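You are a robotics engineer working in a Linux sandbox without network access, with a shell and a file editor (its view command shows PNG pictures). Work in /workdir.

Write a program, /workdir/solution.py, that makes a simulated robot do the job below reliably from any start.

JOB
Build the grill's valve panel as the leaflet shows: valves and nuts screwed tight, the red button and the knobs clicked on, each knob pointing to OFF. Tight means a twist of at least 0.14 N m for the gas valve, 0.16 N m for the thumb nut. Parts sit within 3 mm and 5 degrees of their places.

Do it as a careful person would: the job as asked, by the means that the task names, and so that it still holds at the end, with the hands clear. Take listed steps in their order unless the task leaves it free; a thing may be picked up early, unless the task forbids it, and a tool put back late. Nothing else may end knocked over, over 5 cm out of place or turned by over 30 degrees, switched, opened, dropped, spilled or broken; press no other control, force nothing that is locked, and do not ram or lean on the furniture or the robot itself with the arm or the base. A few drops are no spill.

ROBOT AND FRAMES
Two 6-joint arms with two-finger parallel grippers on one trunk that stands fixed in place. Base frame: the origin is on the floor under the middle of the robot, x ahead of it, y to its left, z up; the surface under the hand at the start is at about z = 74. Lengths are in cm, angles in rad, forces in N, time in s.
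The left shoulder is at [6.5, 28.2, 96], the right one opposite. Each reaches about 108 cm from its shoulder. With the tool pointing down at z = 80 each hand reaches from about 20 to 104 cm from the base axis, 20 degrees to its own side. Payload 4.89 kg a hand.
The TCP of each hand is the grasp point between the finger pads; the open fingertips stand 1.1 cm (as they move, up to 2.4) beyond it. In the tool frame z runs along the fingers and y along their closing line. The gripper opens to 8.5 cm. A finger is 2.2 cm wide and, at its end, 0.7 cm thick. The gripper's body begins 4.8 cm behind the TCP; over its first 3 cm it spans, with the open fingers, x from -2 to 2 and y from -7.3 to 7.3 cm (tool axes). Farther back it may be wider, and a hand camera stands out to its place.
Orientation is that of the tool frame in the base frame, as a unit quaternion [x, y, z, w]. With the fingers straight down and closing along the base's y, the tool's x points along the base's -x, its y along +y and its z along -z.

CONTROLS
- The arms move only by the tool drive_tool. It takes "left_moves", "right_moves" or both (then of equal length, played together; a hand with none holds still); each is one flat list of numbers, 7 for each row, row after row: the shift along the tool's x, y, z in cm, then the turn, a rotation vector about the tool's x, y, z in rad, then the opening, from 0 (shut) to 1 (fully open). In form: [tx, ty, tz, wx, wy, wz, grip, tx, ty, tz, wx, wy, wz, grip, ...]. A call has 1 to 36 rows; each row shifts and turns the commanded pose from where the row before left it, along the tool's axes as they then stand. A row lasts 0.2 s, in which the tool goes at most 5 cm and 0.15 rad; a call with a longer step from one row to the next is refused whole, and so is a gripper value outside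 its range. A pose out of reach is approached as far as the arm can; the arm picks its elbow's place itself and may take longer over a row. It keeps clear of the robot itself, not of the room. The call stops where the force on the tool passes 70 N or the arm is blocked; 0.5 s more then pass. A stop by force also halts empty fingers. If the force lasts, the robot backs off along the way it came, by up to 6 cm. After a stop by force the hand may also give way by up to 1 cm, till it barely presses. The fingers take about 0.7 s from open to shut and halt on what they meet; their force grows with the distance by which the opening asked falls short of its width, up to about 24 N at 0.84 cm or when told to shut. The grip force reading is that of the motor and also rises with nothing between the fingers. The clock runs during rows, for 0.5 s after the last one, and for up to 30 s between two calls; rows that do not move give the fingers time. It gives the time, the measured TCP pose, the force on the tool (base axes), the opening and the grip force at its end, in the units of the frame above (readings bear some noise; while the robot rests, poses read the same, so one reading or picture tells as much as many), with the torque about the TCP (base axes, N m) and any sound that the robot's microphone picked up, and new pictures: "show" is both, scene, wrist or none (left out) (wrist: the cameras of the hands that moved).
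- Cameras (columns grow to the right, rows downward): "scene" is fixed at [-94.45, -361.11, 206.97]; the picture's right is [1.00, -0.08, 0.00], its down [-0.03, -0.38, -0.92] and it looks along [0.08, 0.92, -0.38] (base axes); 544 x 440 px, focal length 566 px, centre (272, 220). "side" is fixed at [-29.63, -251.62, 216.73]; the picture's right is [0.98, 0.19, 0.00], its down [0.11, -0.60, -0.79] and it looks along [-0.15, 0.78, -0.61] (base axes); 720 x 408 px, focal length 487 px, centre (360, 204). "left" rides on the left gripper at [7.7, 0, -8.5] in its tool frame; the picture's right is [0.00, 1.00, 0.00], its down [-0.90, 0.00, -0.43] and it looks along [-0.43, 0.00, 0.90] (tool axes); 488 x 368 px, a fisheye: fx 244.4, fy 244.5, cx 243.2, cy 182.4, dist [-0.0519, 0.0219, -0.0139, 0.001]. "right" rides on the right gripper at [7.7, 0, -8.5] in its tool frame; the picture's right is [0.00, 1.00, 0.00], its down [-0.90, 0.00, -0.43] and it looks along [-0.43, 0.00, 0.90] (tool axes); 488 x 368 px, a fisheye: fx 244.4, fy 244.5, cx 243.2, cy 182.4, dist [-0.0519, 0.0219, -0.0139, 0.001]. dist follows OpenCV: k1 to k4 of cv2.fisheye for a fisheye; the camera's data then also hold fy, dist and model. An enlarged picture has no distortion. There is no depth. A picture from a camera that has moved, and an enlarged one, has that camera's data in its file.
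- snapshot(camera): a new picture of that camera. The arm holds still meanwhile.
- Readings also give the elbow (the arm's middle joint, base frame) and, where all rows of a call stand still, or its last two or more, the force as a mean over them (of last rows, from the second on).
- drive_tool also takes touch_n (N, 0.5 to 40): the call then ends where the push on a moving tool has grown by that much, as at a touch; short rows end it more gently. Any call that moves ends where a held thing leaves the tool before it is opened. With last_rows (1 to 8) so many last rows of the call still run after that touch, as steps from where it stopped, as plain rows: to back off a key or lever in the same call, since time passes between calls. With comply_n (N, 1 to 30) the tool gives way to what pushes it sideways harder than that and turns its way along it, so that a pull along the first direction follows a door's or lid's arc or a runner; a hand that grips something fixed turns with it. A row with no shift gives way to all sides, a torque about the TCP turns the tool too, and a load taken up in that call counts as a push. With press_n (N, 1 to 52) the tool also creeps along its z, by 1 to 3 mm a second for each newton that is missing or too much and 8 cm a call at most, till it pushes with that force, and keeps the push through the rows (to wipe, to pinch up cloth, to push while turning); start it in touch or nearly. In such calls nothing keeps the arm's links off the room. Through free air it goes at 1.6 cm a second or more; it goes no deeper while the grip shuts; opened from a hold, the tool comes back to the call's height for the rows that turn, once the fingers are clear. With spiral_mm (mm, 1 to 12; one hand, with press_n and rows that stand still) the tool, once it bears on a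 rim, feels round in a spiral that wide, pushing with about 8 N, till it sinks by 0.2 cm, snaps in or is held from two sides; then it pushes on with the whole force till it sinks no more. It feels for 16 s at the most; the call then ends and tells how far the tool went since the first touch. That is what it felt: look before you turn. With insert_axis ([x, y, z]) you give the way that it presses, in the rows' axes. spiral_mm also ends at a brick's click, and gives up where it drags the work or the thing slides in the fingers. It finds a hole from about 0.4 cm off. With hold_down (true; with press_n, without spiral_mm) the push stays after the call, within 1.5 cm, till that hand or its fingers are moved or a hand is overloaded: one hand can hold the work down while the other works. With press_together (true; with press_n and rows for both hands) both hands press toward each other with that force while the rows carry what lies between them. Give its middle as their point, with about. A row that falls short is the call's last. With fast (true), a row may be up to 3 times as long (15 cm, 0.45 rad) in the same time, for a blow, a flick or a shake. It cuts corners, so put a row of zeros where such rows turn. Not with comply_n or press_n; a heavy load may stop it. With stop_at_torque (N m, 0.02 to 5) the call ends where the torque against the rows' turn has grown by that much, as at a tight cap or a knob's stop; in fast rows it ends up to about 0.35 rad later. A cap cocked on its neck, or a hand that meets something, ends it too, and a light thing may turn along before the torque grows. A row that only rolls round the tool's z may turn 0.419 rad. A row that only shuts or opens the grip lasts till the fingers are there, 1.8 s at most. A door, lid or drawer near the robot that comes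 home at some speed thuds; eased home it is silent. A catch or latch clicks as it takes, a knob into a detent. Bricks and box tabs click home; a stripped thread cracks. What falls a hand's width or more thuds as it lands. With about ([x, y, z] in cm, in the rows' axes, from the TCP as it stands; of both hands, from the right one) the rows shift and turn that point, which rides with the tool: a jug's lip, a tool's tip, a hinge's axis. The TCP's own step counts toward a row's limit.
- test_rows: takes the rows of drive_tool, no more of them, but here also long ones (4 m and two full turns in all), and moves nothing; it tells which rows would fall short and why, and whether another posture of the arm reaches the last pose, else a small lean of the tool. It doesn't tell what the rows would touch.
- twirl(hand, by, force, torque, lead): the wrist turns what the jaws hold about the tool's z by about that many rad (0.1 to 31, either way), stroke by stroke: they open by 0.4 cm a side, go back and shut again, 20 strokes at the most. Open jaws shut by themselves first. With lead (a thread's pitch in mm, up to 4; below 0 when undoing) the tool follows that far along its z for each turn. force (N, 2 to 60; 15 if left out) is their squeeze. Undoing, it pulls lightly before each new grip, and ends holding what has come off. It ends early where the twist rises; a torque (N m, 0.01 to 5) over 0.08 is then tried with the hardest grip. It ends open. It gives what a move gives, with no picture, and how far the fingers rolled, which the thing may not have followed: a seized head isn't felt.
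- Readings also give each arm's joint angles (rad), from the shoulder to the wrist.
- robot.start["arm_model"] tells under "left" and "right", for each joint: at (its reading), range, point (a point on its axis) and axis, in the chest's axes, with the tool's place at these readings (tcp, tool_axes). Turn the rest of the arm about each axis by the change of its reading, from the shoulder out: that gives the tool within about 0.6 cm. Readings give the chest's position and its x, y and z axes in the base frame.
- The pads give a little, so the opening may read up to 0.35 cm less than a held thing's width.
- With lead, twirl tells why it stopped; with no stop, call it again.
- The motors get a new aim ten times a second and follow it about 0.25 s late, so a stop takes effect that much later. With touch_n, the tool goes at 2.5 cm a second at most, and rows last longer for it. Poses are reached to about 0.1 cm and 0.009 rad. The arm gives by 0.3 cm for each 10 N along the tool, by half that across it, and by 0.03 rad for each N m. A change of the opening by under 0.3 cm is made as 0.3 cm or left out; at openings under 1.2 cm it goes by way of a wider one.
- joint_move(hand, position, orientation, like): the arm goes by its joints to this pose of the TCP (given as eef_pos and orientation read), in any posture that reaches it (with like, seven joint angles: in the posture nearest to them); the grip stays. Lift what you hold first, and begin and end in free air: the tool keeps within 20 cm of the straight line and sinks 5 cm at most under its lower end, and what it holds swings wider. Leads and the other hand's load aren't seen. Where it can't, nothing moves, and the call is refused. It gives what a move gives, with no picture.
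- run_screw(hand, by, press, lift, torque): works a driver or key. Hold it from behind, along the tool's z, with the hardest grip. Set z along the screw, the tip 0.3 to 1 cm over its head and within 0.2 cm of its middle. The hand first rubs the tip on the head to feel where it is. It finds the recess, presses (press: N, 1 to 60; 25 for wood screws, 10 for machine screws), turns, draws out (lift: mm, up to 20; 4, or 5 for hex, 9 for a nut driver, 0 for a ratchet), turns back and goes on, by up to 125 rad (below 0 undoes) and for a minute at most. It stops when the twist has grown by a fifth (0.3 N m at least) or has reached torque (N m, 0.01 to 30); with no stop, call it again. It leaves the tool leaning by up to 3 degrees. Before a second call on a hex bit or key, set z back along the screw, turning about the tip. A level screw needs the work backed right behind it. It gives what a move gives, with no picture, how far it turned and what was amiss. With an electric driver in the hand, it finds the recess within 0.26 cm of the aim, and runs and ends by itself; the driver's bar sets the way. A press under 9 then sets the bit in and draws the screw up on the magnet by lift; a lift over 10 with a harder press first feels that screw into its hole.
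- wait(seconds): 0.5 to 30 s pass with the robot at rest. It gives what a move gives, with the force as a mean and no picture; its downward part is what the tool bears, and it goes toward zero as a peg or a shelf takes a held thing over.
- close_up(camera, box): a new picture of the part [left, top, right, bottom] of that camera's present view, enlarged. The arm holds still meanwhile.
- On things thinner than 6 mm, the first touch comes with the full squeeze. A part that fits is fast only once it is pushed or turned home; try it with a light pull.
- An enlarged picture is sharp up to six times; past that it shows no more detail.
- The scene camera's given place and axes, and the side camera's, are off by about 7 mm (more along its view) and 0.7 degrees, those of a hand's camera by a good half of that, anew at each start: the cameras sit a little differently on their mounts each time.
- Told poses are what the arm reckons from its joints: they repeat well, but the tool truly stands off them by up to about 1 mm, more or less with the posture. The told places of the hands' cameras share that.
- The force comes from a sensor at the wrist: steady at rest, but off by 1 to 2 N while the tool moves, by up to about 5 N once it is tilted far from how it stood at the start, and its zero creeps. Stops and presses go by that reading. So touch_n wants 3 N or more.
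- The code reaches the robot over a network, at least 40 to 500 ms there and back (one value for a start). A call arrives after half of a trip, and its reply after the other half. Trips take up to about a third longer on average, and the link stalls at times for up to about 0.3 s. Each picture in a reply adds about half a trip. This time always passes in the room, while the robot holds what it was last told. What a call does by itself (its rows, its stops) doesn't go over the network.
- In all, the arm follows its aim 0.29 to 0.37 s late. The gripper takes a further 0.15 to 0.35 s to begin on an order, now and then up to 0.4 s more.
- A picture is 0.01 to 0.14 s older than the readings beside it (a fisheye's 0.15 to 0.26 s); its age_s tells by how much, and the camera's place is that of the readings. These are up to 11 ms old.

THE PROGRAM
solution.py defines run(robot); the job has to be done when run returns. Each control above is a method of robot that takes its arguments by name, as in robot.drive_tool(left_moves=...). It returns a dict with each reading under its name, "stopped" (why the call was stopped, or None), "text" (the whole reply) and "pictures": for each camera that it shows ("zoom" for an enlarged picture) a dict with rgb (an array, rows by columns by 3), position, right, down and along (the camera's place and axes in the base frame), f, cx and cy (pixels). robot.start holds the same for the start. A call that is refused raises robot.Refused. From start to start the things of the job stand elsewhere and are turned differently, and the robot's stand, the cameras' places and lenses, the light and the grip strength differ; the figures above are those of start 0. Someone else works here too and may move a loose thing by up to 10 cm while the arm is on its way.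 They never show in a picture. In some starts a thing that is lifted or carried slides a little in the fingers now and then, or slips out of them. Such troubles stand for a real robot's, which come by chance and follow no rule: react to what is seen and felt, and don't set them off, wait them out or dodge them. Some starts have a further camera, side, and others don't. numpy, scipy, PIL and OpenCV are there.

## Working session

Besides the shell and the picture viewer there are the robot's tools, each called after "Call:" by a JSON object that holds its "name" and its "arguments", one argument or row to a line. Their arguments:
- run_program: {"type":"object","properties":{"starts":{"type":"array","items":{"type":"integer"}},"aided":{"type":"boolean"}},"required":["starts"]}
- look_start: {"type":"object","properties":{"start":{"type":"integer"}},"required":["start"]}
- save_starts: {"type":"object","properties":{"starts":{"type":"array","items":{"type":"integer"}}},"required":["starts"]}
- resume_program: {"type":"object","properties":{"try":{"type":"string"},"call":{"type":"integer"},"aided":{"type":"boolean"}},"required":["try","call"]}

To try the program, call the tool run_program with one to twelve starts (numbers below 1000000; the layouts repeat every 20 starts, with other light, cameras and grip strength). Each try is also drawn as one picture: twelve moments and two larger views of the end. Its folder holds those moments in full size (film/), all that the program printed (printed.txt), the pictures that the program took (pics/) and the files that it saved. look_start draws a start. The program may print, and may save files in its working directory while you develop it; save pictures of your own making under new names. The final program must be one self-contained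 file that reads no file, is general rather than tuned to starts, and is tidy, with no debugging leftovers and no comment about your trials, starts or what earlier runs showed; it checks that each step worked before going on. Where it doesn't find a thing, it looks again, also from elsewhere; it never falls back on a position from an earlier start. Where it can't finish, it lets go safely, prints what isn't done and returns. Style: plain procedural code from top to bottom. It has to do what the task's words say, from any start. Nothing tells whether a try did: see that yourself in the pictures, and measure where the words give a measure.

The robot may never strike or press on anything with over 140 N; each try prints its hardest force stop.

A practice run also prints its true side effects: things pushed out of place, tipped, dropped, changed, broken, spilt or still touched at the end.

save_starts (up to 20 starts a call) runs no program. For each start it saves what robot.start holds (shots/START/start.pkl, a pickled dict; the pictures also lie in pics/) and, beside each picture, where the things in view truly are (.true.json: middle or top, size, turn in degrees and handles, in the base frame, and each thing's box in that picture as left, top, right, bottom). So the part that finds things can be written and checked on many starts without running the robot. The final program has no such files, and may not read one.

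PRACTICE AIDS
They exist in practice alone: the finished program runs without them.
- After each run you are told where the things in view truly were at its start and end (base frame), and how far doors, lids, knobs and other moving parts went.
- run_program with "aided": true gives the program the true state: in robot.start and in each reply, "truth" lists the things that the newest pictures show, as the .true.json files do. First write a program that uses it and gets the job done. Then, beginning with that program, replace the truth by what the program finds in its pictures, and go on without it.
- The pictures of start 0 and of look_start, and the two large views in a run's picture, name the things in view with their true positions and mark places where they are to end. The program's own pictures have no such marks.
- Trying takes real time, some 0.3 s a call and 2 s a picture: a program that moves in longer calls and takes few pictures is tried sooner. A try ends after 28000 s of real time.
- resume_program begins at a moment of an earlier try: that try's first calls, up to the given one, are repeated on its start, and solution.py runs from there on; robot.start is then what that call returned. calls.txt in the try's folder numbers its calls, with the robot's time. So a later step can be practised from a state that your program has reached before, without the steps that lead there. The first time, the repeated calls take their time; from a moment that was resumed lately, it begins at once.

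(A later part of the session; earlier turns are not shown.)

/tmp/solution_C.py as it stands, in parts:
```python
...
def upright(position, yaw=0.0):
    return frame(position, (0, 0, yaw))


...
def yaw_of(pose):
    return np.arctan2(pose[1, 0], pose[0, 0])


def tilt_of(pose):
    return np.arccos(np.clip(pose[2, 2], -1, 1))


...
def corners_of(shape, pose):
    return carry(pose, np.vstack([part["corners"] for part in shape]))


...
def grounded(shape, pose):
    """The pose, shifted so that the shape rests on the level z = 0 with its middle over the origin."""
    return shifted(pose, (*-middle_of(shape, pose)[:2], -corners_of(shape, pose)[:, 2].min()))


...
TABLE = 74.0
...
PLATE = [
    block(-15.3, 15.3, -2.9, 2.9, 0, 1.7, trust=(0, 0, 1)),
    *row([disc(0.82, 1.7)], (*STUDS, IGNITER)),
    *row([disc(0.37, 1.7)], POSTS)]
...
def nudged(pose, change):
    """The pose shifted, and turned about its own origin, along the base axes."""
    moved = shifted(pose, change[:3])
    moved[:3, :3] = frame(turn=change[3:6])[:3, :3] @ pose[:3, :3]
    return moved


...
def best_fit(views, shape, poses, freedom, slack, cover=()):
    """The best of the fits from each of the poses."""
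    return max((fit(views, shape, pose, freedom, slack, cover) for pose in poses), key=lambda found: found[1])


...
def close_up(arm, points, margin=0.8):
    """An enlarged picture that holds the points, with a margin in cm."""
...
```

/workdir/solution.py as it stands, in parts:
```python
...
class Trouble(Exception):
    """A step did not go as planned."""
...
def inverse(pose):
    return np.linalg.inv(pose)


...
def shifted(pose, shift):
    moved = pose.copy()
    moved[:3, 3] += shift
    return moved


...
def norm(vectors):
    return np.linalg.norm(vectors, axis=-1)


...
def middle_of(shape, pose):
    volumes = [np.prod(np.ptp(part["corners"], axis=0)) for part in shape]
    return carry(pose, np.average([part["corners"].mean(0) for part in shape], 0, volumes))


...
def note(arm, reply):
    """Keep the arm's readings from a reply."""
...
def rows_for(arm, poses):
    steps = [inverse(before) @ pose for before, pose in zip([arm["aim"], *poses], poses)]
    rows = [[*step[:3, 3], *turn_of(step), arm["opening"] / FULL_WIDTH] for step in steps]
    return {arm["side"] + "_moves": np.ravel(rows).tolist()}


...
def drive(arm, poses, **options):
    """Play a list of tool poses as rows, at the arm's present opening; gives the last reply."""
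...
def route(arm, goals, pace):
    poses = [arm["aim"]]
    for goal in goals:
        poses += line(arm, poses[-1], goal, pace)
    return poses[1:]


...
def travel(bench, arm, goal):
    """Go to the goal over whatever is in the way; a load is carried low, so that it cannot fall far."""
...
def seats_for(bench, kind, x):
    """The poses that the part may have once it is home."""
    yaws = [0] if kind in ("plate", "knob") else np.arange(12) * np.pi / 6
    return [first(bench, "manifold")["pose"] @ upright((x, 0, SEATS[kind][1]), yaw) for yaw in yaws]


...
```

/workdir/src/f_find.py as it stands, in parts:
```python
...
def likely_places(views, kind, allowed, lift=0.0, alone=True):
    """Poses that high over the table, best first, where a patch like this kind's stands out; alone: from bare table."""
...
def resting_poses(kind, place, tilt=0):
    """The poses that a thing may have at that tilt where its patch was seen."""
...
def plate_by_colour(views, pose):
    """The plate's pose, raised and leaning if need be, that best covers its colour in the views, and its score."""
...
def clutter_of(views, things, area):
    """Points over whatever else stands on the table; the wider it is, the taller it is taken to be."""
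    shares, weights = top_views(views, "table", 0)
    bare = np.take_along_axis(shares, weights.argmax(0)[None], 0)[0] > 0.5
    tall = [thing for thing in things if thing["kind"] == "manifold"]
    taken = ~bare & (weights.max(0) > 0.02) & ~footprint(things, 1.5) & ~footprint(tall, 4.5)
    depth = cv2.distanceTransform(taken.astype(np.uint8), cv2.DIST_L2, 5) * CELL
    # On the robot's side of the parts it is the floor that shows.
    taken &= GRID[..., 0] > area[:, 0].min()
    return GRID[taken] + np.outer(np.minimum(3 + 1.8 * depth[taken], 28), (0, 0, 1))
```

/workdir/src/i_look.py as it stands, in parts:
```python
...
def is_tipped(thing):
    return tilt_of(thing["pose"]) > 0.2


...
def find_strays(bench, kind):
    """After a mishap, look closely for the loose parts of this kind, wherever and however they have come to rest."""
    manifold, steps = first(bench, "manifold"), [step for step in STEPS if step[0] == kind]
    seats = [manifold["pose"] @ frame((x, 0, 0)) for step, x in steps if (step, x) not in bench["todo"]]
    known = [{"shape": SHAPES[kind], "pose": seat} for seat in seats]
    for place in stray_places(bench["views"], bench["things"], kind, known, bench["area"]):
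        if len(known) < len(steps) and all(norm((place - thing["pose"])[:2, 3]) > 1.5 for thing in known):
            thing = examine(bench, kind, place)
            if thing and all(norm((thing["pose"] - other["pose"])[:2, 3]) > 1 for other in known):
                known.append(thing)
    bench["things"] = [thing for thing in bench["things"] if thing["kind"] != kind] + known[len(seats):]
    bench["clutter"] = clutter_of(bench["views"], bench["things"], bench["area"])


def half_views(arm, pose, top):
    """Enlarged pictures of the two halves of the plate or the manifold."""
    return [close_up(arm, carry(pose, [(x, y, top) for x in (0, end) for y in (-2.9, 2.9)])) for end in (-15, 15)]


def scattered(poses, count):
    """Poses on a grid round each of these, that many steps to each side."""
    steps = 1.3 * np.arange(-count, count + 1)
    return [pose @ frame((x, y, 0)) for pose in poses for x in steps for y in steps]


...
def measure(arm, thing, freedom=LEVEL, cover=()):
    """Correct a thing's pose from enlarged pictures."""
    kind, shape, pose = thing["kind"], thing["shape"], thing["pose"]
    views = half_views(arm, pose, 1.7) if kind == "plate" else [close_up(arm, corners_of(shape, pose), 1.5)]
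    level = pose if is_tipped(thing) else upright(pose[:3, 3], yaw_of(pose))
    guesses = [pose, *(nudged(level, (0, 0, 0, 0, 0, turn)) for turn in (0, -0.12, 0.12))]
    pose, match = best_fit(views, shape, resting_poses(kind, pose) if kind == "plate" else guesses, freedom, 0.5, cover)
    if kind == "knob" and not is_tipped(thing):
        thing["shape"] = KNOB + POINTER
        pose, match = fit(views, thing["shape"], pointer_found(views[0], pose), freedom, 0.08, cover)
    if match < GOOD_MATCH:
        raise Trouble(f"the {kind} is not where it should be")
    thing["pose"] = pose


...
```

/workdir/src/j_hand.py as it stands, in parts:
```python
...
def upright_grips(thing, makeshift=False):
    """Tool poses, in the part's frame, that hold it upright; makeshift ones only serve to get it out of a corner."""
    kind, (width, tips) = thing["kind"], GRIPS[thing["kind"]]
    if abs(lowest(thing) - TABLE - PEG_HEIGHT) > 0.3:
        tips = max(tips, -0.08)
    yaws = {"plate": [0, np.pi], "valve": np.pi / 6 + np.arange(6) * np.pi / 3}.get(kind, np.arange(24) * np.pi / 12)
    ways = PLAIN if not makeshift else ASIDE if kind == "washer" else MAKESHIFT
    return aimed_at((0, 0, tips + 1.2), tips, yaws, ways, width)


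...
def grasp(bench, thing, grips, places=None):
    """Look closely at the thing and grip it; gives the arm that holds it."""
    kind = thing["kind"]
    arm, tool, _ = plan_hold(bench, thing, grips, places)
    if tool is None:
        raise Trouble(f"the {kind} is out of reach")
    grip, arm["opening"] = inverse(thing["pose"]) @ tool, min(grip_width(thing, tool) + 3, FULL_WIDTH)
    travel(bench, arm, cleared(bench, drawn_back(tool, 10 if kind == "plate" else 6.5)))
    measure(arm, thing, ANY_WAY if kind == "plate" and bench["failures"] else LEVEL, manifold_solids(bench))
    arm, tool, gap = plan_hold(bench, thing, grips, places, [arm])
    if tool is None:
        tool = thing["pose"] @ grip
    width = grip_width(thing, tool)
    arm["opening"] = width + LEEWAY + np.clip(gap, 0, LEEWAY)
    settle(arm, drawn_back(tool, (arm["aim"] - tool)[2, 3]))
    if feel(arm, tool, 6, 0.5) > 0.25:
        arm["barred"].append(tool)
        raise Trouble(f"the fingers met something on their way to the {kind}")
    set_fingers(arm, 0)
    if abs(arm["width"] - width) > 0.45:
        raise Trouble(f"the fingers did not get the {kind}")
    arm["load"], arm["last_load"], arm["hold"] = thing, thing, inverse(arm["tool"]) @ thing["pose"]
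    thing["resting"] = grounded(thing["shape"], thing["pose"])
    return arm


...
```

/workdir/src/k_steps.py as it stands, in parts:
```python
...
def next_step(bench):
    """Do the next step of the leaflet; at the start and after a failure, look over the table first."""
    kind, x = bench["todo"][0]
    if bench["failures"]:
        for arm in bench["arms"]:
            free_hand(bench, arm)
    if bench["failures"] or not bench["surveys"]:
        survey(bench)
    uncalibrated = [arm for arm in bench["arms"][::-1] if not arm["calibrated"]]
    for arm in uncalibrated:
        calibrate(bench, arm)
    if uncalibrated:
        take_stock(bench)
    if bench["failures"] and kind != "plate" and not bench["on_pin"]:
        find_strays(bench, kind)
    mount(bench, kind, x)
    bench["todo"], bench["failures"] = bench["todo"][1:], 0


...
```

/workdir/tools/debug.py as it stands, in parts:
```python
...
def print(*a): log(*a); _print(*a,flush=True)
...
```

```bash
cd /workdir && python - <<'E'
def sub(f,a,b):
    s=open(f).read(); assert s.count(a)==1,(f,a,s.count(a)); open(f,'w').write(s.replace(a,b))
sub('src/i_look.py','''    return tilt_of(thing["pose"]) > 0.2
''','''    return tilt_of(thing["pose"]) > 0.2 and thing["kind"] != "plate"
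''')
sub('src/i_look.py','''    bench["things"] = [thing for thing in bench["things"] if thing["kind"] != kind] + known[len(seats):]
    bench["clutter"] = clutter_of(bench["views"], bench["things"], bench["area"])
''','''    return known[len(seats):]


def find_plate(views):
    """After a mishap, find the plate, however high it lies and however it leans; gives a list of it."""
    places = [place for lift in (0, 4, 9) for place, _ in likely_places(views, "plate", True, lift, False)[:1]]
    fits = sorted((plate_by_colour(views, place) for place in places), key=lambda found: -found[1])
    return [{"kind": "plate", "shape": PLATE, "pose": pose} for pose, _ in fits[:1]]
''')
sub('src/i_look.py','''    views = half_views(arm, pose, 1.7) if kind == "plate" else [close_up(arm, corners_of(shape, pose), 1.5)]
    level = pose if is_tipped(thing) else upright(pose[:3, 3], yaw_of(pose))
    guesses = [pose, *(nudged(level, (0, 0, 0, 0, 0, turn)) for turn in (0, -0.12, 0.12))]
    pose, match = best_fit(views, shape, resting_poses(kind, pose) if kind == "plate" else guesses, freedom, 0.5, cover)
''','''    if kind == "plate":
        views, guesses = half_views(arm, pose, 1.7), scattered(resting_poses(kind, pose), 2)
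    else:
        views = [close_up(arm, corners_of(shape, pose), 1.5)]
        level = pose if is_tipped(thing) else upright(pose[:3, 3], yaw_of(pose))
        guesses = [pose, *(nudged(level, (0, 0, 0, 0, 0, turn)) for turn in (0, -0.12, 0.12))]
    pose, match = best_fit(views, shape, guesses, freedom, 0.5, cover)
''')
sub('src/k_steps.py','''    if bench["failures"] and kind != "plate" and not bench["on_pin"]:
        find_strays(bench, kind)
''','''    if bench["failures"] and not bench["on_pin"]:
        found = find_plate(bench["views"]) if kind == "plate" else find_strays(bench, kind)
        bench["things"] = [thing for thing in bench["things"] if thing["kind"] != kind] + found
        bench["clutter"] = clutter_of(bench["views"], bench["things"], bench["area"])
''')
sub('src/j_hand.py','''ANY_WAY if kind == "plate" and bench''','''LOOSELY if kind == "plate" and bench''')
sub('src/j_hand.py','''    thing["resting"] = grounded(thing["shape"], thing["pose"])
''','''    thing["resting"] = grounded(thing["shape"], thing["pose"]) if is_tipped(thing) else np.eye(4)
''')
sub('src/j_hand.py','''        tips = max(tips, -0.08)
''','''        tips = max(tips, -0.08)
    if kind == "plate":
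        tips += min(0.7, 1.4 * abs(thing["pose"][2, 1]))
''')
sub('src/f_find.py','''    tall = [thing for thing in things if thing["kind"] == "manifold"]
''','''    tall = [thing for thing in things
            if thing["kind"] != "leaflet" and corners_of(thing["shape"], thing["pose"])[:, 2].max() > TABLE + 5.5]
''')
E
cat tools/debug.py | head -120
```

```text
# ---- development only ----
import pickle
np.set_printoptions(precision=3,suppress=True,linewidth=170)
DBG={'n':0,'calls':0,'tag':'p'}
_print=print
LOG=[]
def log(*a):
    if not LOG: LOG.append(open('log.txt','w'))
    _print(*a,file=LOG[0],flush=True)
def print(*a): log(*a); _print(*a,flush=True)
def keep(view,name):
    d={k:(v.copy() if k=='mount' else v) for k,v in view.items() if k not in('tone','tint','usable')}
    pickle.dump(d,open('%s.pkl'%name,'wb')); cv2.imwrite('%s.png'%name,view['rgb'][...,::-1]); view['name']=name; return view
def ps(T): return '%s y%.1f t%.1f'%(T[:3,3].round(2),np.degrees(yaw_of(T)),np.degrees(tilt_of(T)))
def say(tag,arm,r):
    s=arm['side']
    extra=[l for l in r['text'].split('\n') if not l.startswith(('t:','left_','right_','chest','left joints','right joints','truth'))]
    log('  ',tag,'t',r['t'],s[0],ps(arm['tool']@DOWN),'F',arm['force'].round(1),'T',arm['torque'].round(2),'w',arm['width'],*[e.replace('the commanded pose now lies on the row\'s line, as far along as the tool got','').replace('the force on the tool changed by as much as was asked','TOUCH') for e in extra])
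def side_view(robot,name,X,size=25):
    p=robot.start['pictures']['side']; c=np.array(X)-p['position']; d=c@p['along']
    u=p['cx']+p['f']*(c@p['right'])/d; v=p['cy']+p['f']*(c@p['down'])/d; s=p['f']*size/2/d
    r=robot.close_up(camera='side',box=[int(u-s),int(v-s),int(u+s),int(v+s)]); cv2.imwrite(name+'.png',r['pictures']['zoom']['rgb'][::-1,::-1,::-1])
_note,_as_view,_fit=note,as_view,fit
def note(arm,r):
    _note(arm,r)
    if 'aim' in arm:
        DBG['calls']+=1; say('#%d'%DBG['calls'],arm,r)
    return r
def as_view(*a):
    DBG['n']+=1; DBG['calls']+=1
    return keep(_as_view(*a),'%s%03d'%(DBG['tag'],DBG['n']))
def fit(views,shape,pose,*a,**k):
    p,q=_fit(views,shape,pose,*a,**k)
    if views[0]['dist'] is None and len(views)!=3:
        name=[n for n,s in {**SHAPES,'knob ':KNOB+POINTER,'stud':STUD,'screw':SCREW,'pin':PIN,'stem':STEM}.items() if len(s)==len(shape) and np.array_equal(s[0]['corners'],shape[0]['corners'])] or ['assembly']
        d=offset(pose,p); log('   fit',name[0].strip(),views[-1].get('name'),'%.2f'%q,ps(p),'moved',d[:3].round(2),np.degrees(d[3:]).round(1))
        views[-1].setdefault('fits',[]).append((name[0],shape,p)); pickle.dump([(n,s if len(s)<12 else None,p,views[-1]['mount'].copy()) for n,s,p in views[-1]['fits']],open(views[-1]['name']+'.fits','wb'))
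    return p,q
def save_state(bench,name):
    b=dict(bench); b['views']=[]; b['arms']=[{k:v for k,v in a.items() if k!='robot'} for a in bench['arms']]
    pickle.dump(b,open('state_%s.pkl'%name,'wb')); log('== state',name,'call',DBG['calls'])
def load_state(robot,path,calls):
    b=pickle.load(open(path,'rb')); DBG['calls']=calls
    if 'spots' in b: b['area']=np.vstack(b.pop('spots'))
    for a in b['arms']:
        a['robot']=robot; a.setdefault('swing',0.); a.setdefault('last_load',{}); a.setdefault('barred',[]); a.setdefault('base',a['chest']+a['model']['point'][0])
    return b
def show_things(bench):
    for t in bench['things']: log('  ',t['kind'],ps(t['pose']),'%.2f %.2f'%(t.get('match',0),t.get('score',0)))

import time
_mount,_take_stock,_feel=mount,take_stock,feel
def mount(bench,kind,x):
    save_state(bench,'%02d'%(13-len(bench['todo']))+'_%d'%DBG['calls']); log('== mount',kind,x,time.strftime('%H:%M:%S'))
    _mount(bench,kind,x)
def take_stock(bench):
    try: _take_stock(bench)
    finally: show_things(bench)
_check_home,_lower,_measure_hold,_measure_manifold=check_home,lower_onto_pin,measure_hold,measure_manifold
def check_home(bench,arm,thing,x):
    try: _check_home(bench,arm,thing,x)
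    finally: log('>> seat',thing['kind'],ps(inverse(seats_for(bench,thing['kind'],x)[0])@thing['pose']))
def lower_onto_pin(bench,arm,home):
    _lower(bench,arm,home); log('>> gap',arm['load']['kind'],'%.2f'%(arm['tool']-home)[2,3])
def measure_hold(arm,view):
    h=arm['hold']; r=_measure_hold(arm,view); log('>> hold',arm['load']['kind'],arm['side'],ps(DOWN@arm['hold']),'slid',(arm['hold']-h)[:3,3].round(2)); return r
def measure_manifold(bench,arm,*a):
    p=first(bench,'manifold')['pose']; r=_measure_manifold(bench,arm,*a); d=offset(p,first(bench,'manifold')['pose']); log('>> manifold',r,d[:3].round(2),np.degrees(d[5]).round(1)); return r
```

```bash
cd /workdir && cat > tools/plate_drop.py <<'E'

# ---- development only: let go of the plate on its way ----
DROP={'left':4,'rng':None,'seed':0}
TRUTH=[]
def truth_plate(): return [(o['centre'],o['tilt']) for o in TRUTH if o['name']=='fascia plate']
def drop_along(arm,goals,lo=0.0):
    poses=route(arm,goals,4.0); n=int(DROP['rng'].uniform(lo,1)*len(poses)); poses=(poses+[poses[-1]]*4)[:n+4]
    if len(poses)>30: drive(arm,poses[:-30]); n-=len(poses)-30; poses=poses[-30:]
    key=arm['side']+'_moves'; r=np.reshape(rows_for(arm,poses)[key],(-1,7)); r[n:,6]=min(1,(arm['width']+1.2)/8.5)
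    note(arm,arm['robot'].drive_tool(**{key:r.ravel().tolist()})); arm['aim']=arm['tool']; arm['opening']=arm['width']
    arm['load']=None; DROP['left']-=1
    raise Trouble('INJECTED at %s'%(poses[n]@arm['hold'])[:3,3].round(1))
_sight=sight_manifold
def sight_manifold(bench,arm):
    global move
    if DROP['left']<=0: return _sight(bench,arm)
    bench['failures']=0
    seat=seats_for(bench,'plate',0)[0]; toward=-np.sign(seat[0,1])*seat[:3,1]; tool=seat@inverse(arm['hold'])
    mode=DROP['rng'].random()
    if mode<0.4:
        travel(bench,arm,shifted(tool,9*toward+(0,0,5))); drop_along(arm,[shifted(tool,(0,0,5))])
    real=move
    def cut(a,*goals,**k):
        if a is not arm or len(goals)<2 or norm(goals[-1][:3,3]-goal[:3,3])>0.01: return real(a,*goals,**k)
        drop_along(arm,goals)
    goal=shifted(tool,9*toward+(0,0,5)); move=cut
    try: travel(bench,arm,goal)
    finally: move=real
_fp,_measure,_ns,_run,_sd=find_plate,measure,next_step,run,set_down
def find_plate(views):
    r=_fp(views); print('  colour',[(middle_of(PLATE,t['pose']).round(1),t['pose'][2,:2].round(2)) for t in r]); return r
def measure(arm,thing,*a):
    try: _measure(arm,thing,*a)
    finally:
        if thing['kind']=='plate': print('  measured',middle_of(PLATE,thing['pose']).round(1),thing['pose'][2,:2].round(2),'truth',truth_plate())
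def set_down(*a): print('  set down'); _sd(*a)
def next_step(bench):
    _ns(bench)
    if len(bench['todo'])<=6: bench['todo']=[]
    if len(bench['todo'])==7: import pickle; pickle.dump({**bench,'views':[],'arms':[{k:v for k,v in a.items() if k!='robot'} for a in bench['arms']]},open('before_plate.pkl','wb'))
class Spy:
    def __init__(s,r): s.r=r
    def __getattr__(s,n): return getattr(s.r,n)
    def close_up(s,**k):
        r=s.r.close_up(**k); t=r.get('truth') or []; TRUTH[:]=t['things'] if isinstance(t,dict) else t; return r
def run(robot):
    DROP['rng']=np.random.default_rng(int(robot.start['left_eef_pos'][0]*100)+DROP['seed']); _run(Spy(robot))
E
cat src/*.py tools/plate_drop.py > solution.py && python -c "import solution"
```

```text
(no output)
```

Call:
{"name": "run_program", "arguments": {
  "starts": [505,507,423,426,431,434],
  "aided": true
}}

```text
start 505: the program ran to its end; ended at 1545 s after 443 calls; force stops 0; side effects: vp fascia is still touched; picture: runs/045_start505/film.png
truly, at the start (base frame, cm): gas manifold middle [56.3, 4.2, 78.7], turned -76.0 degrees; sealing washer middle [37.8, 27.3, 76.2], turned -92.0 degrees; sealing washer middle [43.6, 27.1, 76.2], turned -92.0 degrees; sealing washer middle [49.4, 26.9, 76.2], turned -92.0 degrees; fascia plate middle [38.7, 6.4, 74.8], turned -80.0 degrees; gas valve middle [59.7, 42.0, 75.3], turned 68.0 degrees; gas valve middle [39.2, 34.5, 75.3], turned 35.0 degrees; gas valve middle [56.4, 34.3, 75.3], turned 78.0 degrees; thumb nut middle [39.8, -30.2, 74.7], turned -12.0 degrees; thumb nut middle [70.7, -18.7, 74.7], turned 61.0 degrees; control knob middle [43.6, -22.8, 75.2], turned 129.0 degrees; control knob middle [43.2, -14.9, 75.2],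 turned 174.0 degrees; control knob middle [37.6, -20.0, 75.2], turned 87.0 degrees; spark button middle [51.3, -25.6, 74.9], turned 74.0 degrees; peg board middle [43.6, 27.1, 75.3], turned -92.0 degrees; leaflet middle [81.1, 7.8, 87.3], turned -93.0 degrees
truly, at the end (base frame, cm): gas manifold middle [56.1, 4.4, 78.7], turned -79.0 degrees; fascia plate middle [47.3, 4.1, 81.0], turned -149.0 degrees; gas valve middle [56.9, 0.4, 81.4], turned 16.0 degrees; gas valve middle [55.6, 6.7, 81.4], turned -16.0 degrees; gas valve middle [54.4, 13.0, 81.4], turned 14.0 degrees; thumb nut middle [39.8, -30.2, 74.7], turned -12.0 degrees; thumb nut middle [70.7, -18.7, 74.7], turned 61.0 degrees; control knob middle [43.6, -22.8, 75.2], turned 129.0 degrees; control knob middle [43.2, -14.9, 75.2], turned 174.0 degrees; control knob middle [37.6, -20.0, 75.2], turned 87.0 degrees; spark button middle [51.3, -25.6, 74.9], turned 74.0 degrees; peg board middle [43.6, 27.1, 75.3], turned -92.0 degrees; leaflet middle [81.1, 7.8, 87.3], turned -93.0 degrees
  set down
  set down
  set down
  set down
  measured [38.6  6.4 74.7] [0. 0.] truth [([38.7, 6.4, 74.8], 0)]
Trying again: INJECTED at [47.2  2.7 85.4].
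  colour [(array([47.2,  2.7, 74.7]), array([ 0.01, -0.08]))]
  measured [47.2  2.6 74.8] [-0.   -0.01] truth [([47.3, 2.6, 74.8], 0)]
Trying again: INJECTED at [47.2  2.6 82.6].
  colour [(array([47.4,  2.7, 74.6]), array([-0.  , -0.05]))]
  measured [47.3  2.7 74.7] [-0.   -0.01] truth [([47.4, 2.7, 74.8], 0)]
Trying again: INJECTED at [54.   3.9 85.5].
  colour [(array([48. ,  3.4, 74.2]), array([-0.  , -0.33]))]
  measured [48.2  3.2 74. ] [-0.01  0.39] truth [([47.9, 3.2, 75.3], 170)]
Trying again: the fingers met something on their way to the plate.
  colour [(array([48. ,  3.2, 74.4]), array([ 0. , -0.2]))]
  measured [48.2  3.3 73.9] [-0.    0.38] truth [([47.9, 3.2, 75.3], 170)]
Trying again: the fingers met something on their way to the plate.
  colour [(array([48.1,  3.3, 74.2]), array([ 0.01, -0.34]))]
  measured [48.3  3.3 74. ] [-0.    0.33] truth [([47.9, 3.2, 75.3], 170)]
Trying again: the fingers met something on their way to the plate.
  colour [(array([48.1,  3.3, 74.1]), array([ 0.  , -0.33]))]
  measured [48.3  3.3 74.1] [0.01 0.38] truth [([47.9, 3.2, 75.3], 170)]
Trying again: the fingers met something on their way to the plate.
  colour [(array([48.2,  3.3, 74.2]), array([ 0.01, -0.35]))]
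  measured [48.2  3.3 74. ] [-0.    0.37] truth [([47.9, 3.2, 75.3], 170)]
Trying again: the fingers met something on their way to the plate.
  colour [(array([49.4,  2.4, 74.3]), array([ 0. , -0.3]))]
  measured [49.2  3.  74.5] [-0.01  0.24] truth [([49.2, 2.5, 75.5], 170)]
  set down
Trying again: the left hand stopped short: out of reach.
Trying again: the left hand stopped short: out of reach.
  set down
Trying again: the left hand stopped short: out of reach.
Trying again: the left hand stopped short: out of reach.
  set down
Trying again: the left hand stopped short: out of reach.
Trying again: the left hand stopped short: out of reach.
  set down
Could not clear the left hand: the left hand stopped short: out of reach.
Not done: plate, nut, nut, knob, knob, knob, button

start 507: the program ran to its end; ended at 2132 s after 693 calls; force stops 0; side effects: none; picture: runs/045_start507/film.png
truly, at the start (base frame, cm): gas manifold middle [48.0, -1.2, 78.7], turned -86.0 degrees; sealing washer middle [40.9, 19.3, 76.2], turned -88.0 degrees; sealing washer middle [46.7, 19.5, 76.2], turned -88.0 degrees; sealing washer middle [52.5, 19.7, 76.2], turned -88.0 degrees; fascia plate middle [25.2, 7.3, 74.8], turned -94.0 degrees; gas valve middle [52.8, 40.2, 75.3], turned 53.0 degrees; gas valve middle [43.1, 33.9, 75.3], turned 138.0 degrees; gas valve middle [49.4, 48.7, 75.3], turned -92.0 degrees; thumb nut middle [27.3, -24.5, 74.7], turned -46.0 degrees; thumb nut middle [59.0, -27.8, 74.7], turned -140.0 degrees; control knob middle [35.1, -4.8, 75.2], turned 35.0 degrees; control knob middle [35.3, -12.8, 75.2], turned -133.0 degrees; control knob middle [51.6, -23.7, 75.2], turned 67.0 degrees; spark button middle [44.4, -21.0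, 74.9], turned -56.0 degrees; leaflet middle [70.1, -2.1, 87.3], turned -81.0 degrees; peg board middle [46.7, 19.5, 75.3], turned -88.0 degrees
truly, at the end (base frame, cm): gas manifold middle [47.5, -1.2, 78.7], turned -91.0 degrees; fascia plate middle [46.4, -1.2, 81.5], turned -91.0 degrees; gas valve middle [47.7, 7.6, 81.4], turned 65.0 degrees; gas valve middle [47.4, -5.2, 81.4], turned 124.0 degrees; gas valve middle [47.5, 1.2, 81.4], turned -87.0 degrees; thumb nut middle [27.3, -24.5, 74.7], turned -46.0 degrees; thumb nut middle [59.0, -27.8, 74.7], turned -140.0 degrees; control knob middle [32.4, -4.9, 75.2], turned 12.0 degrees; control knob middle [35.3, -13.0, 75.2], turned -131.0 degrees; control knob middle [51.6, -23.7, 75.2], turned 67.0 degrees; spark button middle [44.4, -21.0, 74.9], turned -56.0 degrees; wire trivet middle [50.0, 64.3, 75.5], turned -90.0 degrees; blueberry dish middle [31.0, 64.8, 76.6], turned -90.0 degrees
  measured [38.1 -1.4 75.9] [ 0.   -0.43] truth [([38.2, -1.4, 76.0], 26)]
  set down
  measured [33.6  4.8 74.7] [ 0. -0.] truth [([33.6, 4.8, 74.8], 0)]
Trying again: INJECTED at [45.4 -1.3 85.2].
  colour [(array([44.5, -1.3, 77.6]), array([-0.07,  0.94]))]
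Trying again: the right hand stopped short: stopped in row 14 (right hand): the arm was blocked (hand on something outside); the commanded pose is now the measured one.
  colour [(array([46.9, -1. , 81. ]), array([ 0.02, -0.72]))]
  measured [46.3 -1.2 81.4] [0.   0.95] truth [([46.4, -1.2, 81.5], 71)]
Trying again: the left hand stopped short: out of reach.
  colour [(array([44.6, -1.6, 77.4]), array([-0.04,  0.93]))]
Trying again: the right hand stopped short: stopped in row 13 (right hand): the arm was blocked (hand on something outside); the commanded pose is now the measured one.
  colour [(array([46.9, -1.5, 81. ]), array([-0.01, -0.72]))]
  measured [46.5 -1.2 81.4] [0.   0.95] truth [([46.4, -1.2, 81.5], 71)]
Trying again: the right hand stopped short: out of reach.
  colour [(array([46.6, -1.7, 81.4]), array([-0.01, -0.64]))]
  measured [46.6 -1.7 81.4] [-0.01 -0.64] truth [([46.4, -1.2, 81.5], 71)]
Trying again: the plate is not where it should be.
  colour [(array([45.4, -2.9, 75.5]), array([-0.01,  0.92]))]
Trying again: the right hand stopped short: stopped in row 14 (right hand): the arm was blocked (hand on something outside); the commanded pose is now the measured one.
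  colour [(array([46.5, -1.6, 81.6]), array([-0.  , -0.57]))]
  measured [46.5 -1.6 81.6] [-0.   -0.57] truth [([46.4, -1.2, 81.5], 71)]
Trying again: the plate is not where it should be.
  colour [(array([45.2, -1.7, 75.7]), array([-0.03,  0.94]))]
Trying again: the right hand stopped short: stopped in row 13 (right hand): the arm was blocked (hand on something outside); the commanded pose is now the measured one.
  colour [(array([46.7, -1.8, 81.4]), array([-0.01, -0.66]))]
  measured [46.7 -1.8 81.4] [-0.01 -0.66] truth [([46.4, -1.2, 81.5], 71)]
Trying again: the plate is not where it should be.
  colour [(array([46.9, -1.7, 81.1]), array([ 0.03, -0.71]))]
  measured [46.9 -1.7 81.1] [ 0.03 -0.71] truth [([46.4, -1.2, 81.5], 71)]
Trying again: the plate is not where it should be.
  colour [(array([46.8, -1.8, 81.1]), array([-0.01, -0.71]))]
  measured [46.8 -1.8 81.1] [-0.01 -0.71] truth [([46.4, -1.2, 81.5], 71)]
Trying again: the plate is not where it should be.
Not done: plate, nut, nut, knob, knob, knob, button

start 423: the program ran to its end; ended at 1784 s after 512 calls; force stops 0; side effects: none; picture: runs/045_start423/film.png
truly, at the start (base frame, cm): gas manifold middle [45.0, 9.1, 78.7], turned -98.0 degrees; sealing washer middle [42.4, 31.5, 76.2], turned -83.0 degrees; sealing washer middle [48.2, 32.3, 76.2], turned -83.0 degrees; sealing washer middle [53.9, 33.0, 76.2], turned -83.0 degrees; fascia plate middle [31.2, 15.2, 74.8], turned 85.0 degrees; gas valve middle [62.3, 46.3, 75.3], turned -8.0 degrees; gas valve middle [41.6, 41.5, 75.3], turned 111.0 degrees; gas valve middle [56.3, 24.3, 75.3], turned 175.0 degrees; thumb nut middle [43.2, -16.2, 74.7], turned 113.0 degrees; thumb nut middle [54.9, -21.7, 74.7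], turned -17.0 degrees; control knob middle [33.1, -20.0, 75.2], turned 163.0 degrees; control knob middle [46.7, -22.2, 75.2], turned 5.0 degrees; control knob middle [47.2, -10.3, 75.2], turned -106.0 degrees; spark button middle [57.5, 4.5, 74.9], turned -13.0 degrees; leaflet middle [75.9, 6.1, 87.3], turned -107.0 degrees; peg board middle [48.2, 32.3, 75.3], turned -83.0 degrees
truly, at the end (base frame, cm): gas manifold middle [45.1, 9.2, 78.7], turned -102.0 degrees; sealing washer middle [45.6, 11.5, 78.8], turned -34.0 degrees; sealing washer middle [46.9, 17.8, 78.8], turned -27.0 degrees; fascia plate middle [39.3, 10.1, 75.4], turned -101.0 degrees; gas valve middle [45.6, 11.6, 81.4], turned 23.0 degrees; gas valve middle [47.0, 17.8, 81.4], turned 171.0 degrees; gas valve middle [44.3, 5.3, 81.4], turned -72.0 degrees; thumb nut middle [43.2, -16.2, 74.7], turned 113.0 degrees; thumb nut middle [54.9, -21.7, 74.7], turned -17.0 degrees; control knob middle [33.1, -20.0, 75.2], turned 163.0 degrees; control knob middle [46.7, -22.2, 75.2], turned 5.0 degrees; control knob middle [47.2, -10.3, 75.2], turned -106.0 degrees; spark button middle [57.5, 4.5, 74.9], turned -13.0 degrees
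  set down
  set down
  set down
  set down
  measured [31.3 15.1 74.7] [0. 0.] truth [([31.2, 15.2, 74.8], 0)]
Trying again: INJECTED at [39.4 10.1 85.3].
  colour [(array([39.1, 10.2, 75.5]), array([-0.02, -0.13]))]
  measured [39.1 10.1 75.3] [0.   0.19] truth [([39.2, 10.1, 75.4], 10)]
Trying again: the fingers met something on their way to the plate.
  colour [(array([39.1, 10.4, 75.3]), array([-0.03, -0.1 ]))]
  measured [39.2 10.  75.2] [0.   0.19] truth [([39.2, 10.1, 75.4], 10)]
Trying again: the fingers met something on their way to the plate.
  colour [(array([39.1, 10.1, 75.6]), array([-0.01, -0.09]))]
  measured [39.1 10.1 75.3] [0.   0.19] truth [([39.2, 10.1, 75.4], 10)]
Trying again: the fingers met something on their way to the plate.
  colour [(array([39.2, 10.3, 75.2]), array([ 0.  , -0.14]))]
  measured [39.2 10.  75.2] [0.01 0.19] truth [([39.2, 10.1, 75.4], 10)]
Trying again: the fingers met something on their way to the plate.
  colour [(array([39. ,  9.8, 75.5]), array([ 0.  , -0.08]))]
  measured [39.2 10.1 75.2] [0.01 0.2 ] truth [([39.2, 10.1, 75.4], 10)]
Trying again: the fingers met something on their way to the plate.
  colour [(array([39.2, 10.3, 75.4]), array([-0.02, -0.12]))]
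  measured [39.2 10.  75.2] [0.   0.19] truth [([39.2, 10.1, 75.4], 10)]
Trying again: the fingers met something on their way to the plate.
  colour [(array([39. ,  9.8, 75.5]), array([ 0.  , -0.14]))]
  measured [39.2 10.  75.2] [0.01 0.18] truth [([39.2, 10.1, 75.4], 10)]
Trying again: the fingers met something on their way to the plate.
  colour [(array([39.1, 10.1, 75.7]), array([-0.01, -0.09]))]
  measured [39.1 10.1 75.3] [0.   0.19] truth [([39.2, 10.1, 75.4], 10)]
Trying again: the fingers met something on their way to the plate.
  colour [(array([39.1, 10.2, 75.5]), array([-0.02, -0.15]))]
  measured [39.2 10.  75.2] [0.   0.18] truth [([39.2, 10.1, 75.4], 10)]
Trying again: the fingers met something on their way to the plate.
  colour [(array([39. , 10.3, 75.5]), array([-0.03, -0.11]))]
  measured [39.1 10.1 75.3] [0.   0.18] truth [([39.2, 10.1, 75.4], 10)]
Trying again: the fingers met something on their way to the plate.
  colour [(array([39.2, 10.1, 75.6]), array([-0.01, -0.1 ]))]
  measured [39.2 10.1 75.3] [0.01 0.18] truth [([39.2, 10.1, 75.4], 10)]
Trying again: the fingers met something on their way to the plate.
Not done: plate, nut, nut, knob, knob, knob, button

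start 426: the program ran to its end; ended at 1494 s after 473 calls; force stops 0; side effects: none; picture: runs/045_start426/film.png
truly, at the start (base frame, cm): gas manifold middle [46.2, 4.4, 78.7], turned -100.0 degrees; sealing washer middle [35.7, 26.5, 76.2], turned -90.0 degrees; sealing washer middle [41.5, 26.5, 76.2], turned -90.0 degrees; sealing washer middle [47.3, 26.5, 76.2], turned -90.0 degrees; fascia plate middle [31.4, 6.5, 74.8], turned 99.0 degrees; gas valve middle [27.6, 32.5, 75.3], turned 21.0 degrees; gas valve middle [53.9, 28.0, 75.3], turned -115.0 degrees; gas valve middle [33.4, 42.9, 75.3], turned 37.0 degrees; thumb nut middle [33.0, -23.8, 74.7], turned -44.0 degrees; thumb nut middle [66.3, -22.1, 74.7], turned -107.0 degrees; control knob middle [25.1, -26.4, 75.2], turned 36.0 degrees; control knob middle [30.2, -17.8, 75.2], turned 161.0 degrees; control knob middle [39.2, -25.1, 75.2], turned 59.0 degrees; spark button middle [44.9, -14.5, 74.9], turned -134.0 degrees; peg board middle [41.5, 26.5, 75.3], turned -90.0 degrees; leaflet middle [70.0, 5.2, 87.3], turned -83.0 degrees
truly, at the end (base frame, cm): gas manifold middle [46.1, 4.4, 78.7], turned -101.0 degrees; sealing washer middle [46.5, 6.7, 78.8], turned -106.0 degrees; sealing washer middle [47.7, 13.0, 78.8], turned -45.0 degrees; sealing washer middle [45.3, 0.4, 78.8], turned -2.0 degrees; fascia plate middle [46.1, 4.5, 81.2], turned -101.0 degrees; gas valve middle [46.6, 6.8, 81.4], turned 27.0 degrees; gas valve middle [47.8, 13.0, 81.4], turned -38.0 degrees; gas valve middle [45.3, 0.5, 81.4], turned 51.0 degrees; thumb nut middle [33.0, -23.8, 74.7], turned -44.0 degrees; thumb nut middle [66.3, -22.1, 74.7], turned -107.0 degrees;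 control knob middle [25.1, -26.4, 75.2], turned 36.0 degrees; control knob middle [30.2, -17.8, 75.2], turned 161.0 degrees; control knob middle [39.2, -25.1, 75.2], turned 59.0 degrees; spark button middle [44.9, -14.5, 74.9], turned -134.0 degrees; wire trivet middle [50.0, 64.3, 75.5], turned -90.0 degrees; blueberry dish middle [31.0, 64.8, 76.6], turned -90.0 degrees
  set down
  set down
  set down
  set down
  set down
  measured [31.4  6.5 74.7] [0. 0.] truth [([31.4, 6.5, 74.8], 0)]
Trying again: INJECTED at [31.7  6.4 82. ].
  colour [(array([32. ,  6.4, 75.2]), array([ 0.  , -0.09]))]
  measured [32.   6.4 75.2] [ 0.  -0.2] truth [([31.9, 6.4, 75.4], 10)]
Trying again: INJECTED at [33.6  6.3 86.1].
  colour [(array([31.4,  5.1, 78. ]), array([-0.28, -0.12]))]
  measured [31.   5.2 77.9] [-0.25 -0.11] truth [([30.9, 5.2, 78.0], 15)]
Trying again: INJECTED at [41.1  5.2 85.2].
  colour [(array([40.2,  6. , 75.5]), array([-0.01, -0.13]))]
  measured [40.2  5.8 75.3] [-0.    0.19] truth [([40.1, 5.8, 75.4], 10)]
Trying again: the fingers met something on their way to the plate.
  colour [(array([40.3,  6. , 75.2]), array([ 0.01, -0.18]))]
  measured [40.2  5.8 75.2] [-0.    0.19] truth [([40.1, 5.8, 75.4], 10)]
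Trying again: the fingers met something on their way to the plate.
  colour [(array([40.2,  6. , 75.5]), array([-0.  , -0.13]))]
  measured [40.1  5.8 75.2] [-0.    0.19] truth [([40.1, 5.8, 75.4], 10)]
Trying again: the fingers met something on their way to the plate.
  colour [(array([40. ,  6.1, 74.4]), array([-0.06, -0.23]))]
  measured [40.   6.1 74.4] [-0.06 -0.23] truth [([39.7, 6.1, 75.4], 10)]
Trying again: the plate is not where it should be.
  colour [(array([39.7,  6.3, 75.4]), array([-0.  , -0.13]))]
  measured [39.7  6.2 75.3] [-0.    0.19] truth [([39.7, 6.1, 75.4], 10)]
  set down
  measured [33.6  4.7 74.7] [-0.  0.] truth [([33.6, 4.7, 74.8], 0)]
Trying again: INJECTED at [35.   5.2 82.8].
  colour [(array([35.8,  5.4, 74.7]), array([ 0.01, -0.07]))]
  measured [35.7  5.3 74.8] [ 0.   -0.01] truth [([35.7, 5.3, 74.8], 0)]
  measured [46.1  4.5 81.1] [-0.   -0.01] truth [([46.1, 4.5, 81.2], 0)]
The panel is built.

start 431: the program ran to its end; ended at 1114 s after 345 calls; force stops 0; side effects: none; picture: runs/045_start431/film.png
truly, at the start (base frame, cm): gas manifold middle [61.3, 5.0, 78.7], turned -99.0 degrees; sealing washer middle [59.5, 27.5, 76.2], turned -85.0 degrees; sealing washer middle [65.3, 28.0, 76.2], turned -85.0 degrees; sealing washer middle [71.1, 28.6, 76.2], turned -85.0 degrees; fascia plate middle [49.1, 6.1, 74.8], turned -90.0 degrees; gas valve middle [48.0, 29.2, 75.3], turned -136.0 degrees; gas valve middle [49.0, 37.7, 75.3], turned 72.0 degrees; gas valve middle [42.6, 16.1, 75.3], turned 29.0 degrees; thumb nut middle [78.4, -11.8, 74.7], turned -8.0 degrees; thumb nut middle [73.1, -21.1, 74.7], turned 70.0 degrees; control knob middle [69.9, -13.8, 75.2], turned -95.0 degrees; control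 knob middle [41.7, -1.0, 75.2], turned -170.0 degrees; control knob middle [63.9, -25.7, 75.2], turned -33.0 degrees; spark button middle [52.4, -16.1, 74.9], turned 140.0 degrees; peg board middle [65.3, 28.0, 75.3], turned -85.0 degrees; leaflet middle [87.1, 15.0, 87.3], turned -95.0 degrees
truly, at the end (base frame, cm): gas manifold middle [61.1, 5.3, 78.7], turned -109.0 degrees; sealing washer middle [59.8, 1.5, 78.8], turned -80.0 degrees; sealing washer middle [64.0, 13.6, 78.8], turned -43.0 degrees; sealing washer middle [61.8, 7.5, 78.8], turned -96.0 degrees; fascia plate middle [70.5, 9.1, 75.4], turned 89.0 degrees; gas valve middle [61.9, 7.6, 81.4], turned 133.0 degrees; gas valve middle [64.0, 13.6, 81.4], turned -18.0 degrees; gas valve middle [59.8, 1.5, 81.4], turned 43.0 degrees; thumb nut middle [78.4, -11.8, 74.7], turned -8.0 degrees; thumb nut middle [73.1, -21.1, 74.7], turned 70.0 degrees; control knob middle [69.9, -13.8, 75.2], turned -95.0 degrees; control knob middle [41.7, -1.0, 75.2], turned -170.0 degrees; control knob middle [63.9, -25.7, 75.2], turned -33.0 degrees; spark button middle [52.4, -16.1, 74.9], turned 140.0 degrees; leaflet middle [87.9, 14.8, 87.3], turned -94.0 degrees; blueberry dish middle [51.0, 64.8, 76.6], turned -90.0 degrees
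  set down
  set down
  set down
  set down
  measured [49.1  6.2 74.8] [0. 0.] truth [([49.1, 6.1, 74.8], 0)]
Trying again: INJECTED at [61.1  5.2 85.4].
  colour [(array([61. ,  5.3, 81.1]), array([-0.01, -0.09]))]
  measured [61.1  5.2 81.2] [ 0.   -0.01] truth [([61.1, 5.1, 81.2], 0)]
Trying again: INJECTED at [71.4  8.7 85.2].
  colour [(array([70.3,  9.2, 75.6]), array([0.01, 0.08]))]
  measured [70.5  9.2 75.3] [0.   0.18] truth [([70.5, 9.1, 75.4], 10)]
Trying again: the fingers met something on their way to the plate.
  colour [(array([70.5,  9.3, 75.3]), array([-0.02,  0.05]))]
  measured [70.5  9.2 75.3] [0.   0.18] truth [([70.5, 9.1, 75.4], 10)]
Trying again: the fingers met something on their way to the plate.
  colour [(array([70.5,  9.4, 75.2]), array([0.01, 0.11]))]
  measured [70.5  9.1 75.4] [0.   0.18] truth [([70.5, 9.1, 75.4], 10)]
Trying again: the fingers met something on their way to the plate.
Trying again: the right hand stopped short: out of reach.
Trying again: the right hand stopped short: out of reach.
Trying again: the right hand stopped short: out of reach.
Trying again: the right hand stopped short: out of reach.
Trying again: the right hand stopped short: out of reach.
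Trying again: the right hand stopped short: out of reach.
Trying again: the right hand stopped short: out of reach.
Trying again: the right hand stopped short: out of reach.
Could not clear the right hand: the right hand stopped short: out of reach.
Not done: plate, nut, nut, knob, knob, knob, button

start 434: the program ran to its end; ended at 2340 s after 673 calls; force stops 0; side effects: none; picture: runs/045_start434/film.png
truly, at the start (base frame, cm): gas manifold middle [57.7, -10.8, 78.7], turned -84.0 degrees; sealing washer middle [42.7, 11.0, 76.2], turned -90.0 degrees; sealing washer middle [48.5, 11.1, 76.2], turned -90.0 degrees; sealing washer middle [54.3, 11.1, 76.2], turned -90.0 degrees; fascia plate middle [41.0, -8.7, 74.8], turned -95.0 degrees; gas valve middle [61.2, 18.5, 75.3], turned -104.0 degrees; gas valve middle [59.6, 32.8, 75.3], turned -90.0 degrees; gas valve middle [41.1, 21.0, 75.3], turned 46.0 degrees; thumb nut middle [49.4, -36.6, 74.7], turned -146.0 degrees; thumb nut middle [65.9, -33.5, 74.7], turned 76.0 degrees; control knob middle [45.0, -41.5, 75.2], turned -179.0 degrees; control knob middle [59.4, -39.2, 75.2], turned 55.0 degrees; control knob middle [37.2, -28.6, 75.2], turned 24.0 degrees; spark button middle [53.1, -41.7, 74.9], turned -68.0 degrees; peg board middle [48.5, 11.1, 75.3], turned -90.0 degrees; leaflet middle [80.6, -6.0, 87.3], turned -92.0 degrees
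truly, at the end (base frame, cm): gas manifold middle [57.7, -10.7, 78.7], turned -84.0 degrees; fascia plate middle [48.2, -13.4, 74.8], turned -88.0 degrees; gas valve middle [58.1, -14.6, 81.4], turned -112.0 degrees; gas valve middle [56.8, -1.9, 81.4], turned -111.0 degrees; gas valve middle [57.5, -8.3, 81.4], turned 97.0 degrees; thumb nut middle [49.4, -36.6, 74.7], turned -146.0 degrees; thumb nut middle [65.9, -33.5, 74.7], turned 76.0 degrees; control knob middle [45.0, -41.5, 75.2], turned -179.0 degrees; control knob middle [59.4, -39.2, 75.2], turned 55.0 degrees; control knob middle [37.2, -28.6, 75.2], turned 24.0 degrees; spark button middle [53.1, -41.7, 74.9], turned -68.0 degrees; wire trivet middle [60.0, 49.3, 75.5], turned -90.0 degrees; blueberry dish middle [41.0, 49.8, 76.6], turned -90.0 degrees; dough round middle [43.0, 72.9, 75.8], turned 25.0 degrees; dough round middle [35.6, 72.9, 75.8], turned -44.0 degrees; dough round middle [43.0, 80.5, 75.8], turned 2.0 degrees
.4,  74.7]), array([-0.  , -0.04]))]
  measured [ 48.7 -11.5  74.8] [ 0.   -0.01] truth [([48.7, -11.5, 74.8], 0)]
Trying again: INJECTED at [ 52.5 -11.2  85.4].
  colour [(array([ 51.7, -11.3,  74.6]), array([-0.01, -0.28]))]
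  measured [ 51.8 -11.2  74.1] [0.   0.38] truth [([51.4, -11.4, 75.6], 165)]
Trying again: the fingers met something on their way to the plate.
  colour [(array([ 51.8, -11.3,  74.5]), array([-0.01, -0.43]))]
  measured [ 51.9 -11.2  74.3] [0.   0.47] truth [([51.4, -11.4, 75.6], 165)]
Trying again: the fingers met something on their way to the plate.
  colour [(array([ 51.8, -11.3,  74.4]), array([-0.01, -0.43]))]
  measured [ 52.  -11.4  74.3] [-0.    0.44] truth [([51.4, -11.4, 75.6], 165)]
Trying again: the fingers met something on their way to the plate.
  colour [(array([ 51.7, -11.3,  74.5]), array([-0.01, -0.34]))]
  measured [ 51.8 -11.4  74.2] [0.   0.27] truth [([51.4, -11.4, 75.6], 165)]
Trying again: the fingers met something on their way to the plate.
  colour [(array([ 50.9, -11.4,  74.6]), array([-0.01, -0.23]))]
  measured [ 51.3 -11.7  73.9] [0.01 0.27] truth [([50.8, -11.6, 75.5], 167)]
Trying again: the fingers met something on their way to the plate.
  colour [(array([ 50.6, -12. ,  74.2]), array([ 0.02, -0.37]))]
  measured [ 50.7 -11.9  74.1] [0.  0.4] truth [([50.3, -11.9, 75.4], 169)]
Trying again: the fingers met something on their way to the plate.
  colour [(array([ 50.4, -11.7,  74.5]), array([-0.  , -0.26]))]
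  measured [ 50.5 -11.9  74. ] [0.   0.19] truth [([50.3, -11.9, 75.4], 169)]
Trying again: the fingers met something on their way to the plate.
  colour [(array([ 49. , -12.5,  73.5]), array([ 0.  , -0.18]))]
  measured [ 49.1 -12.4  73.4] [0.   0.31] truth [([48.9, -12.5, 74.8], 180)]
Trying again: the fingers met something on their way to the plate.
  colour [(array([ 48.9, -12.3,  73.9]), array([-0. , -0.1]))]
  measured [ 49.  -12.5  73.5] [-0.    0.09] truth [([48.9, -12.5, 74.8], 180)]
Trying again: the fingers met something on their way to the plate.
  colour [(array([ 48.3, -12.8,  73.7]), array([ 0.01, -0.06]))]
  measured [ 48.2 -12.7  73.4] [0.01 0.05] truth []
Trying again: the fingers met something on their way to the plate.
  colour [(array([ 48.9, -13. ,  73.5]), array([-0.  , -0.08]))]
  measured [ 49.  -13.   73.1] [-0.01  0.07] truth [([48.9, -13.1, 74.8], 180)]
Trying again: the fingers met something on their way to the plate.
Not done: plate, nut, nut, knob, knob, knob, button
```

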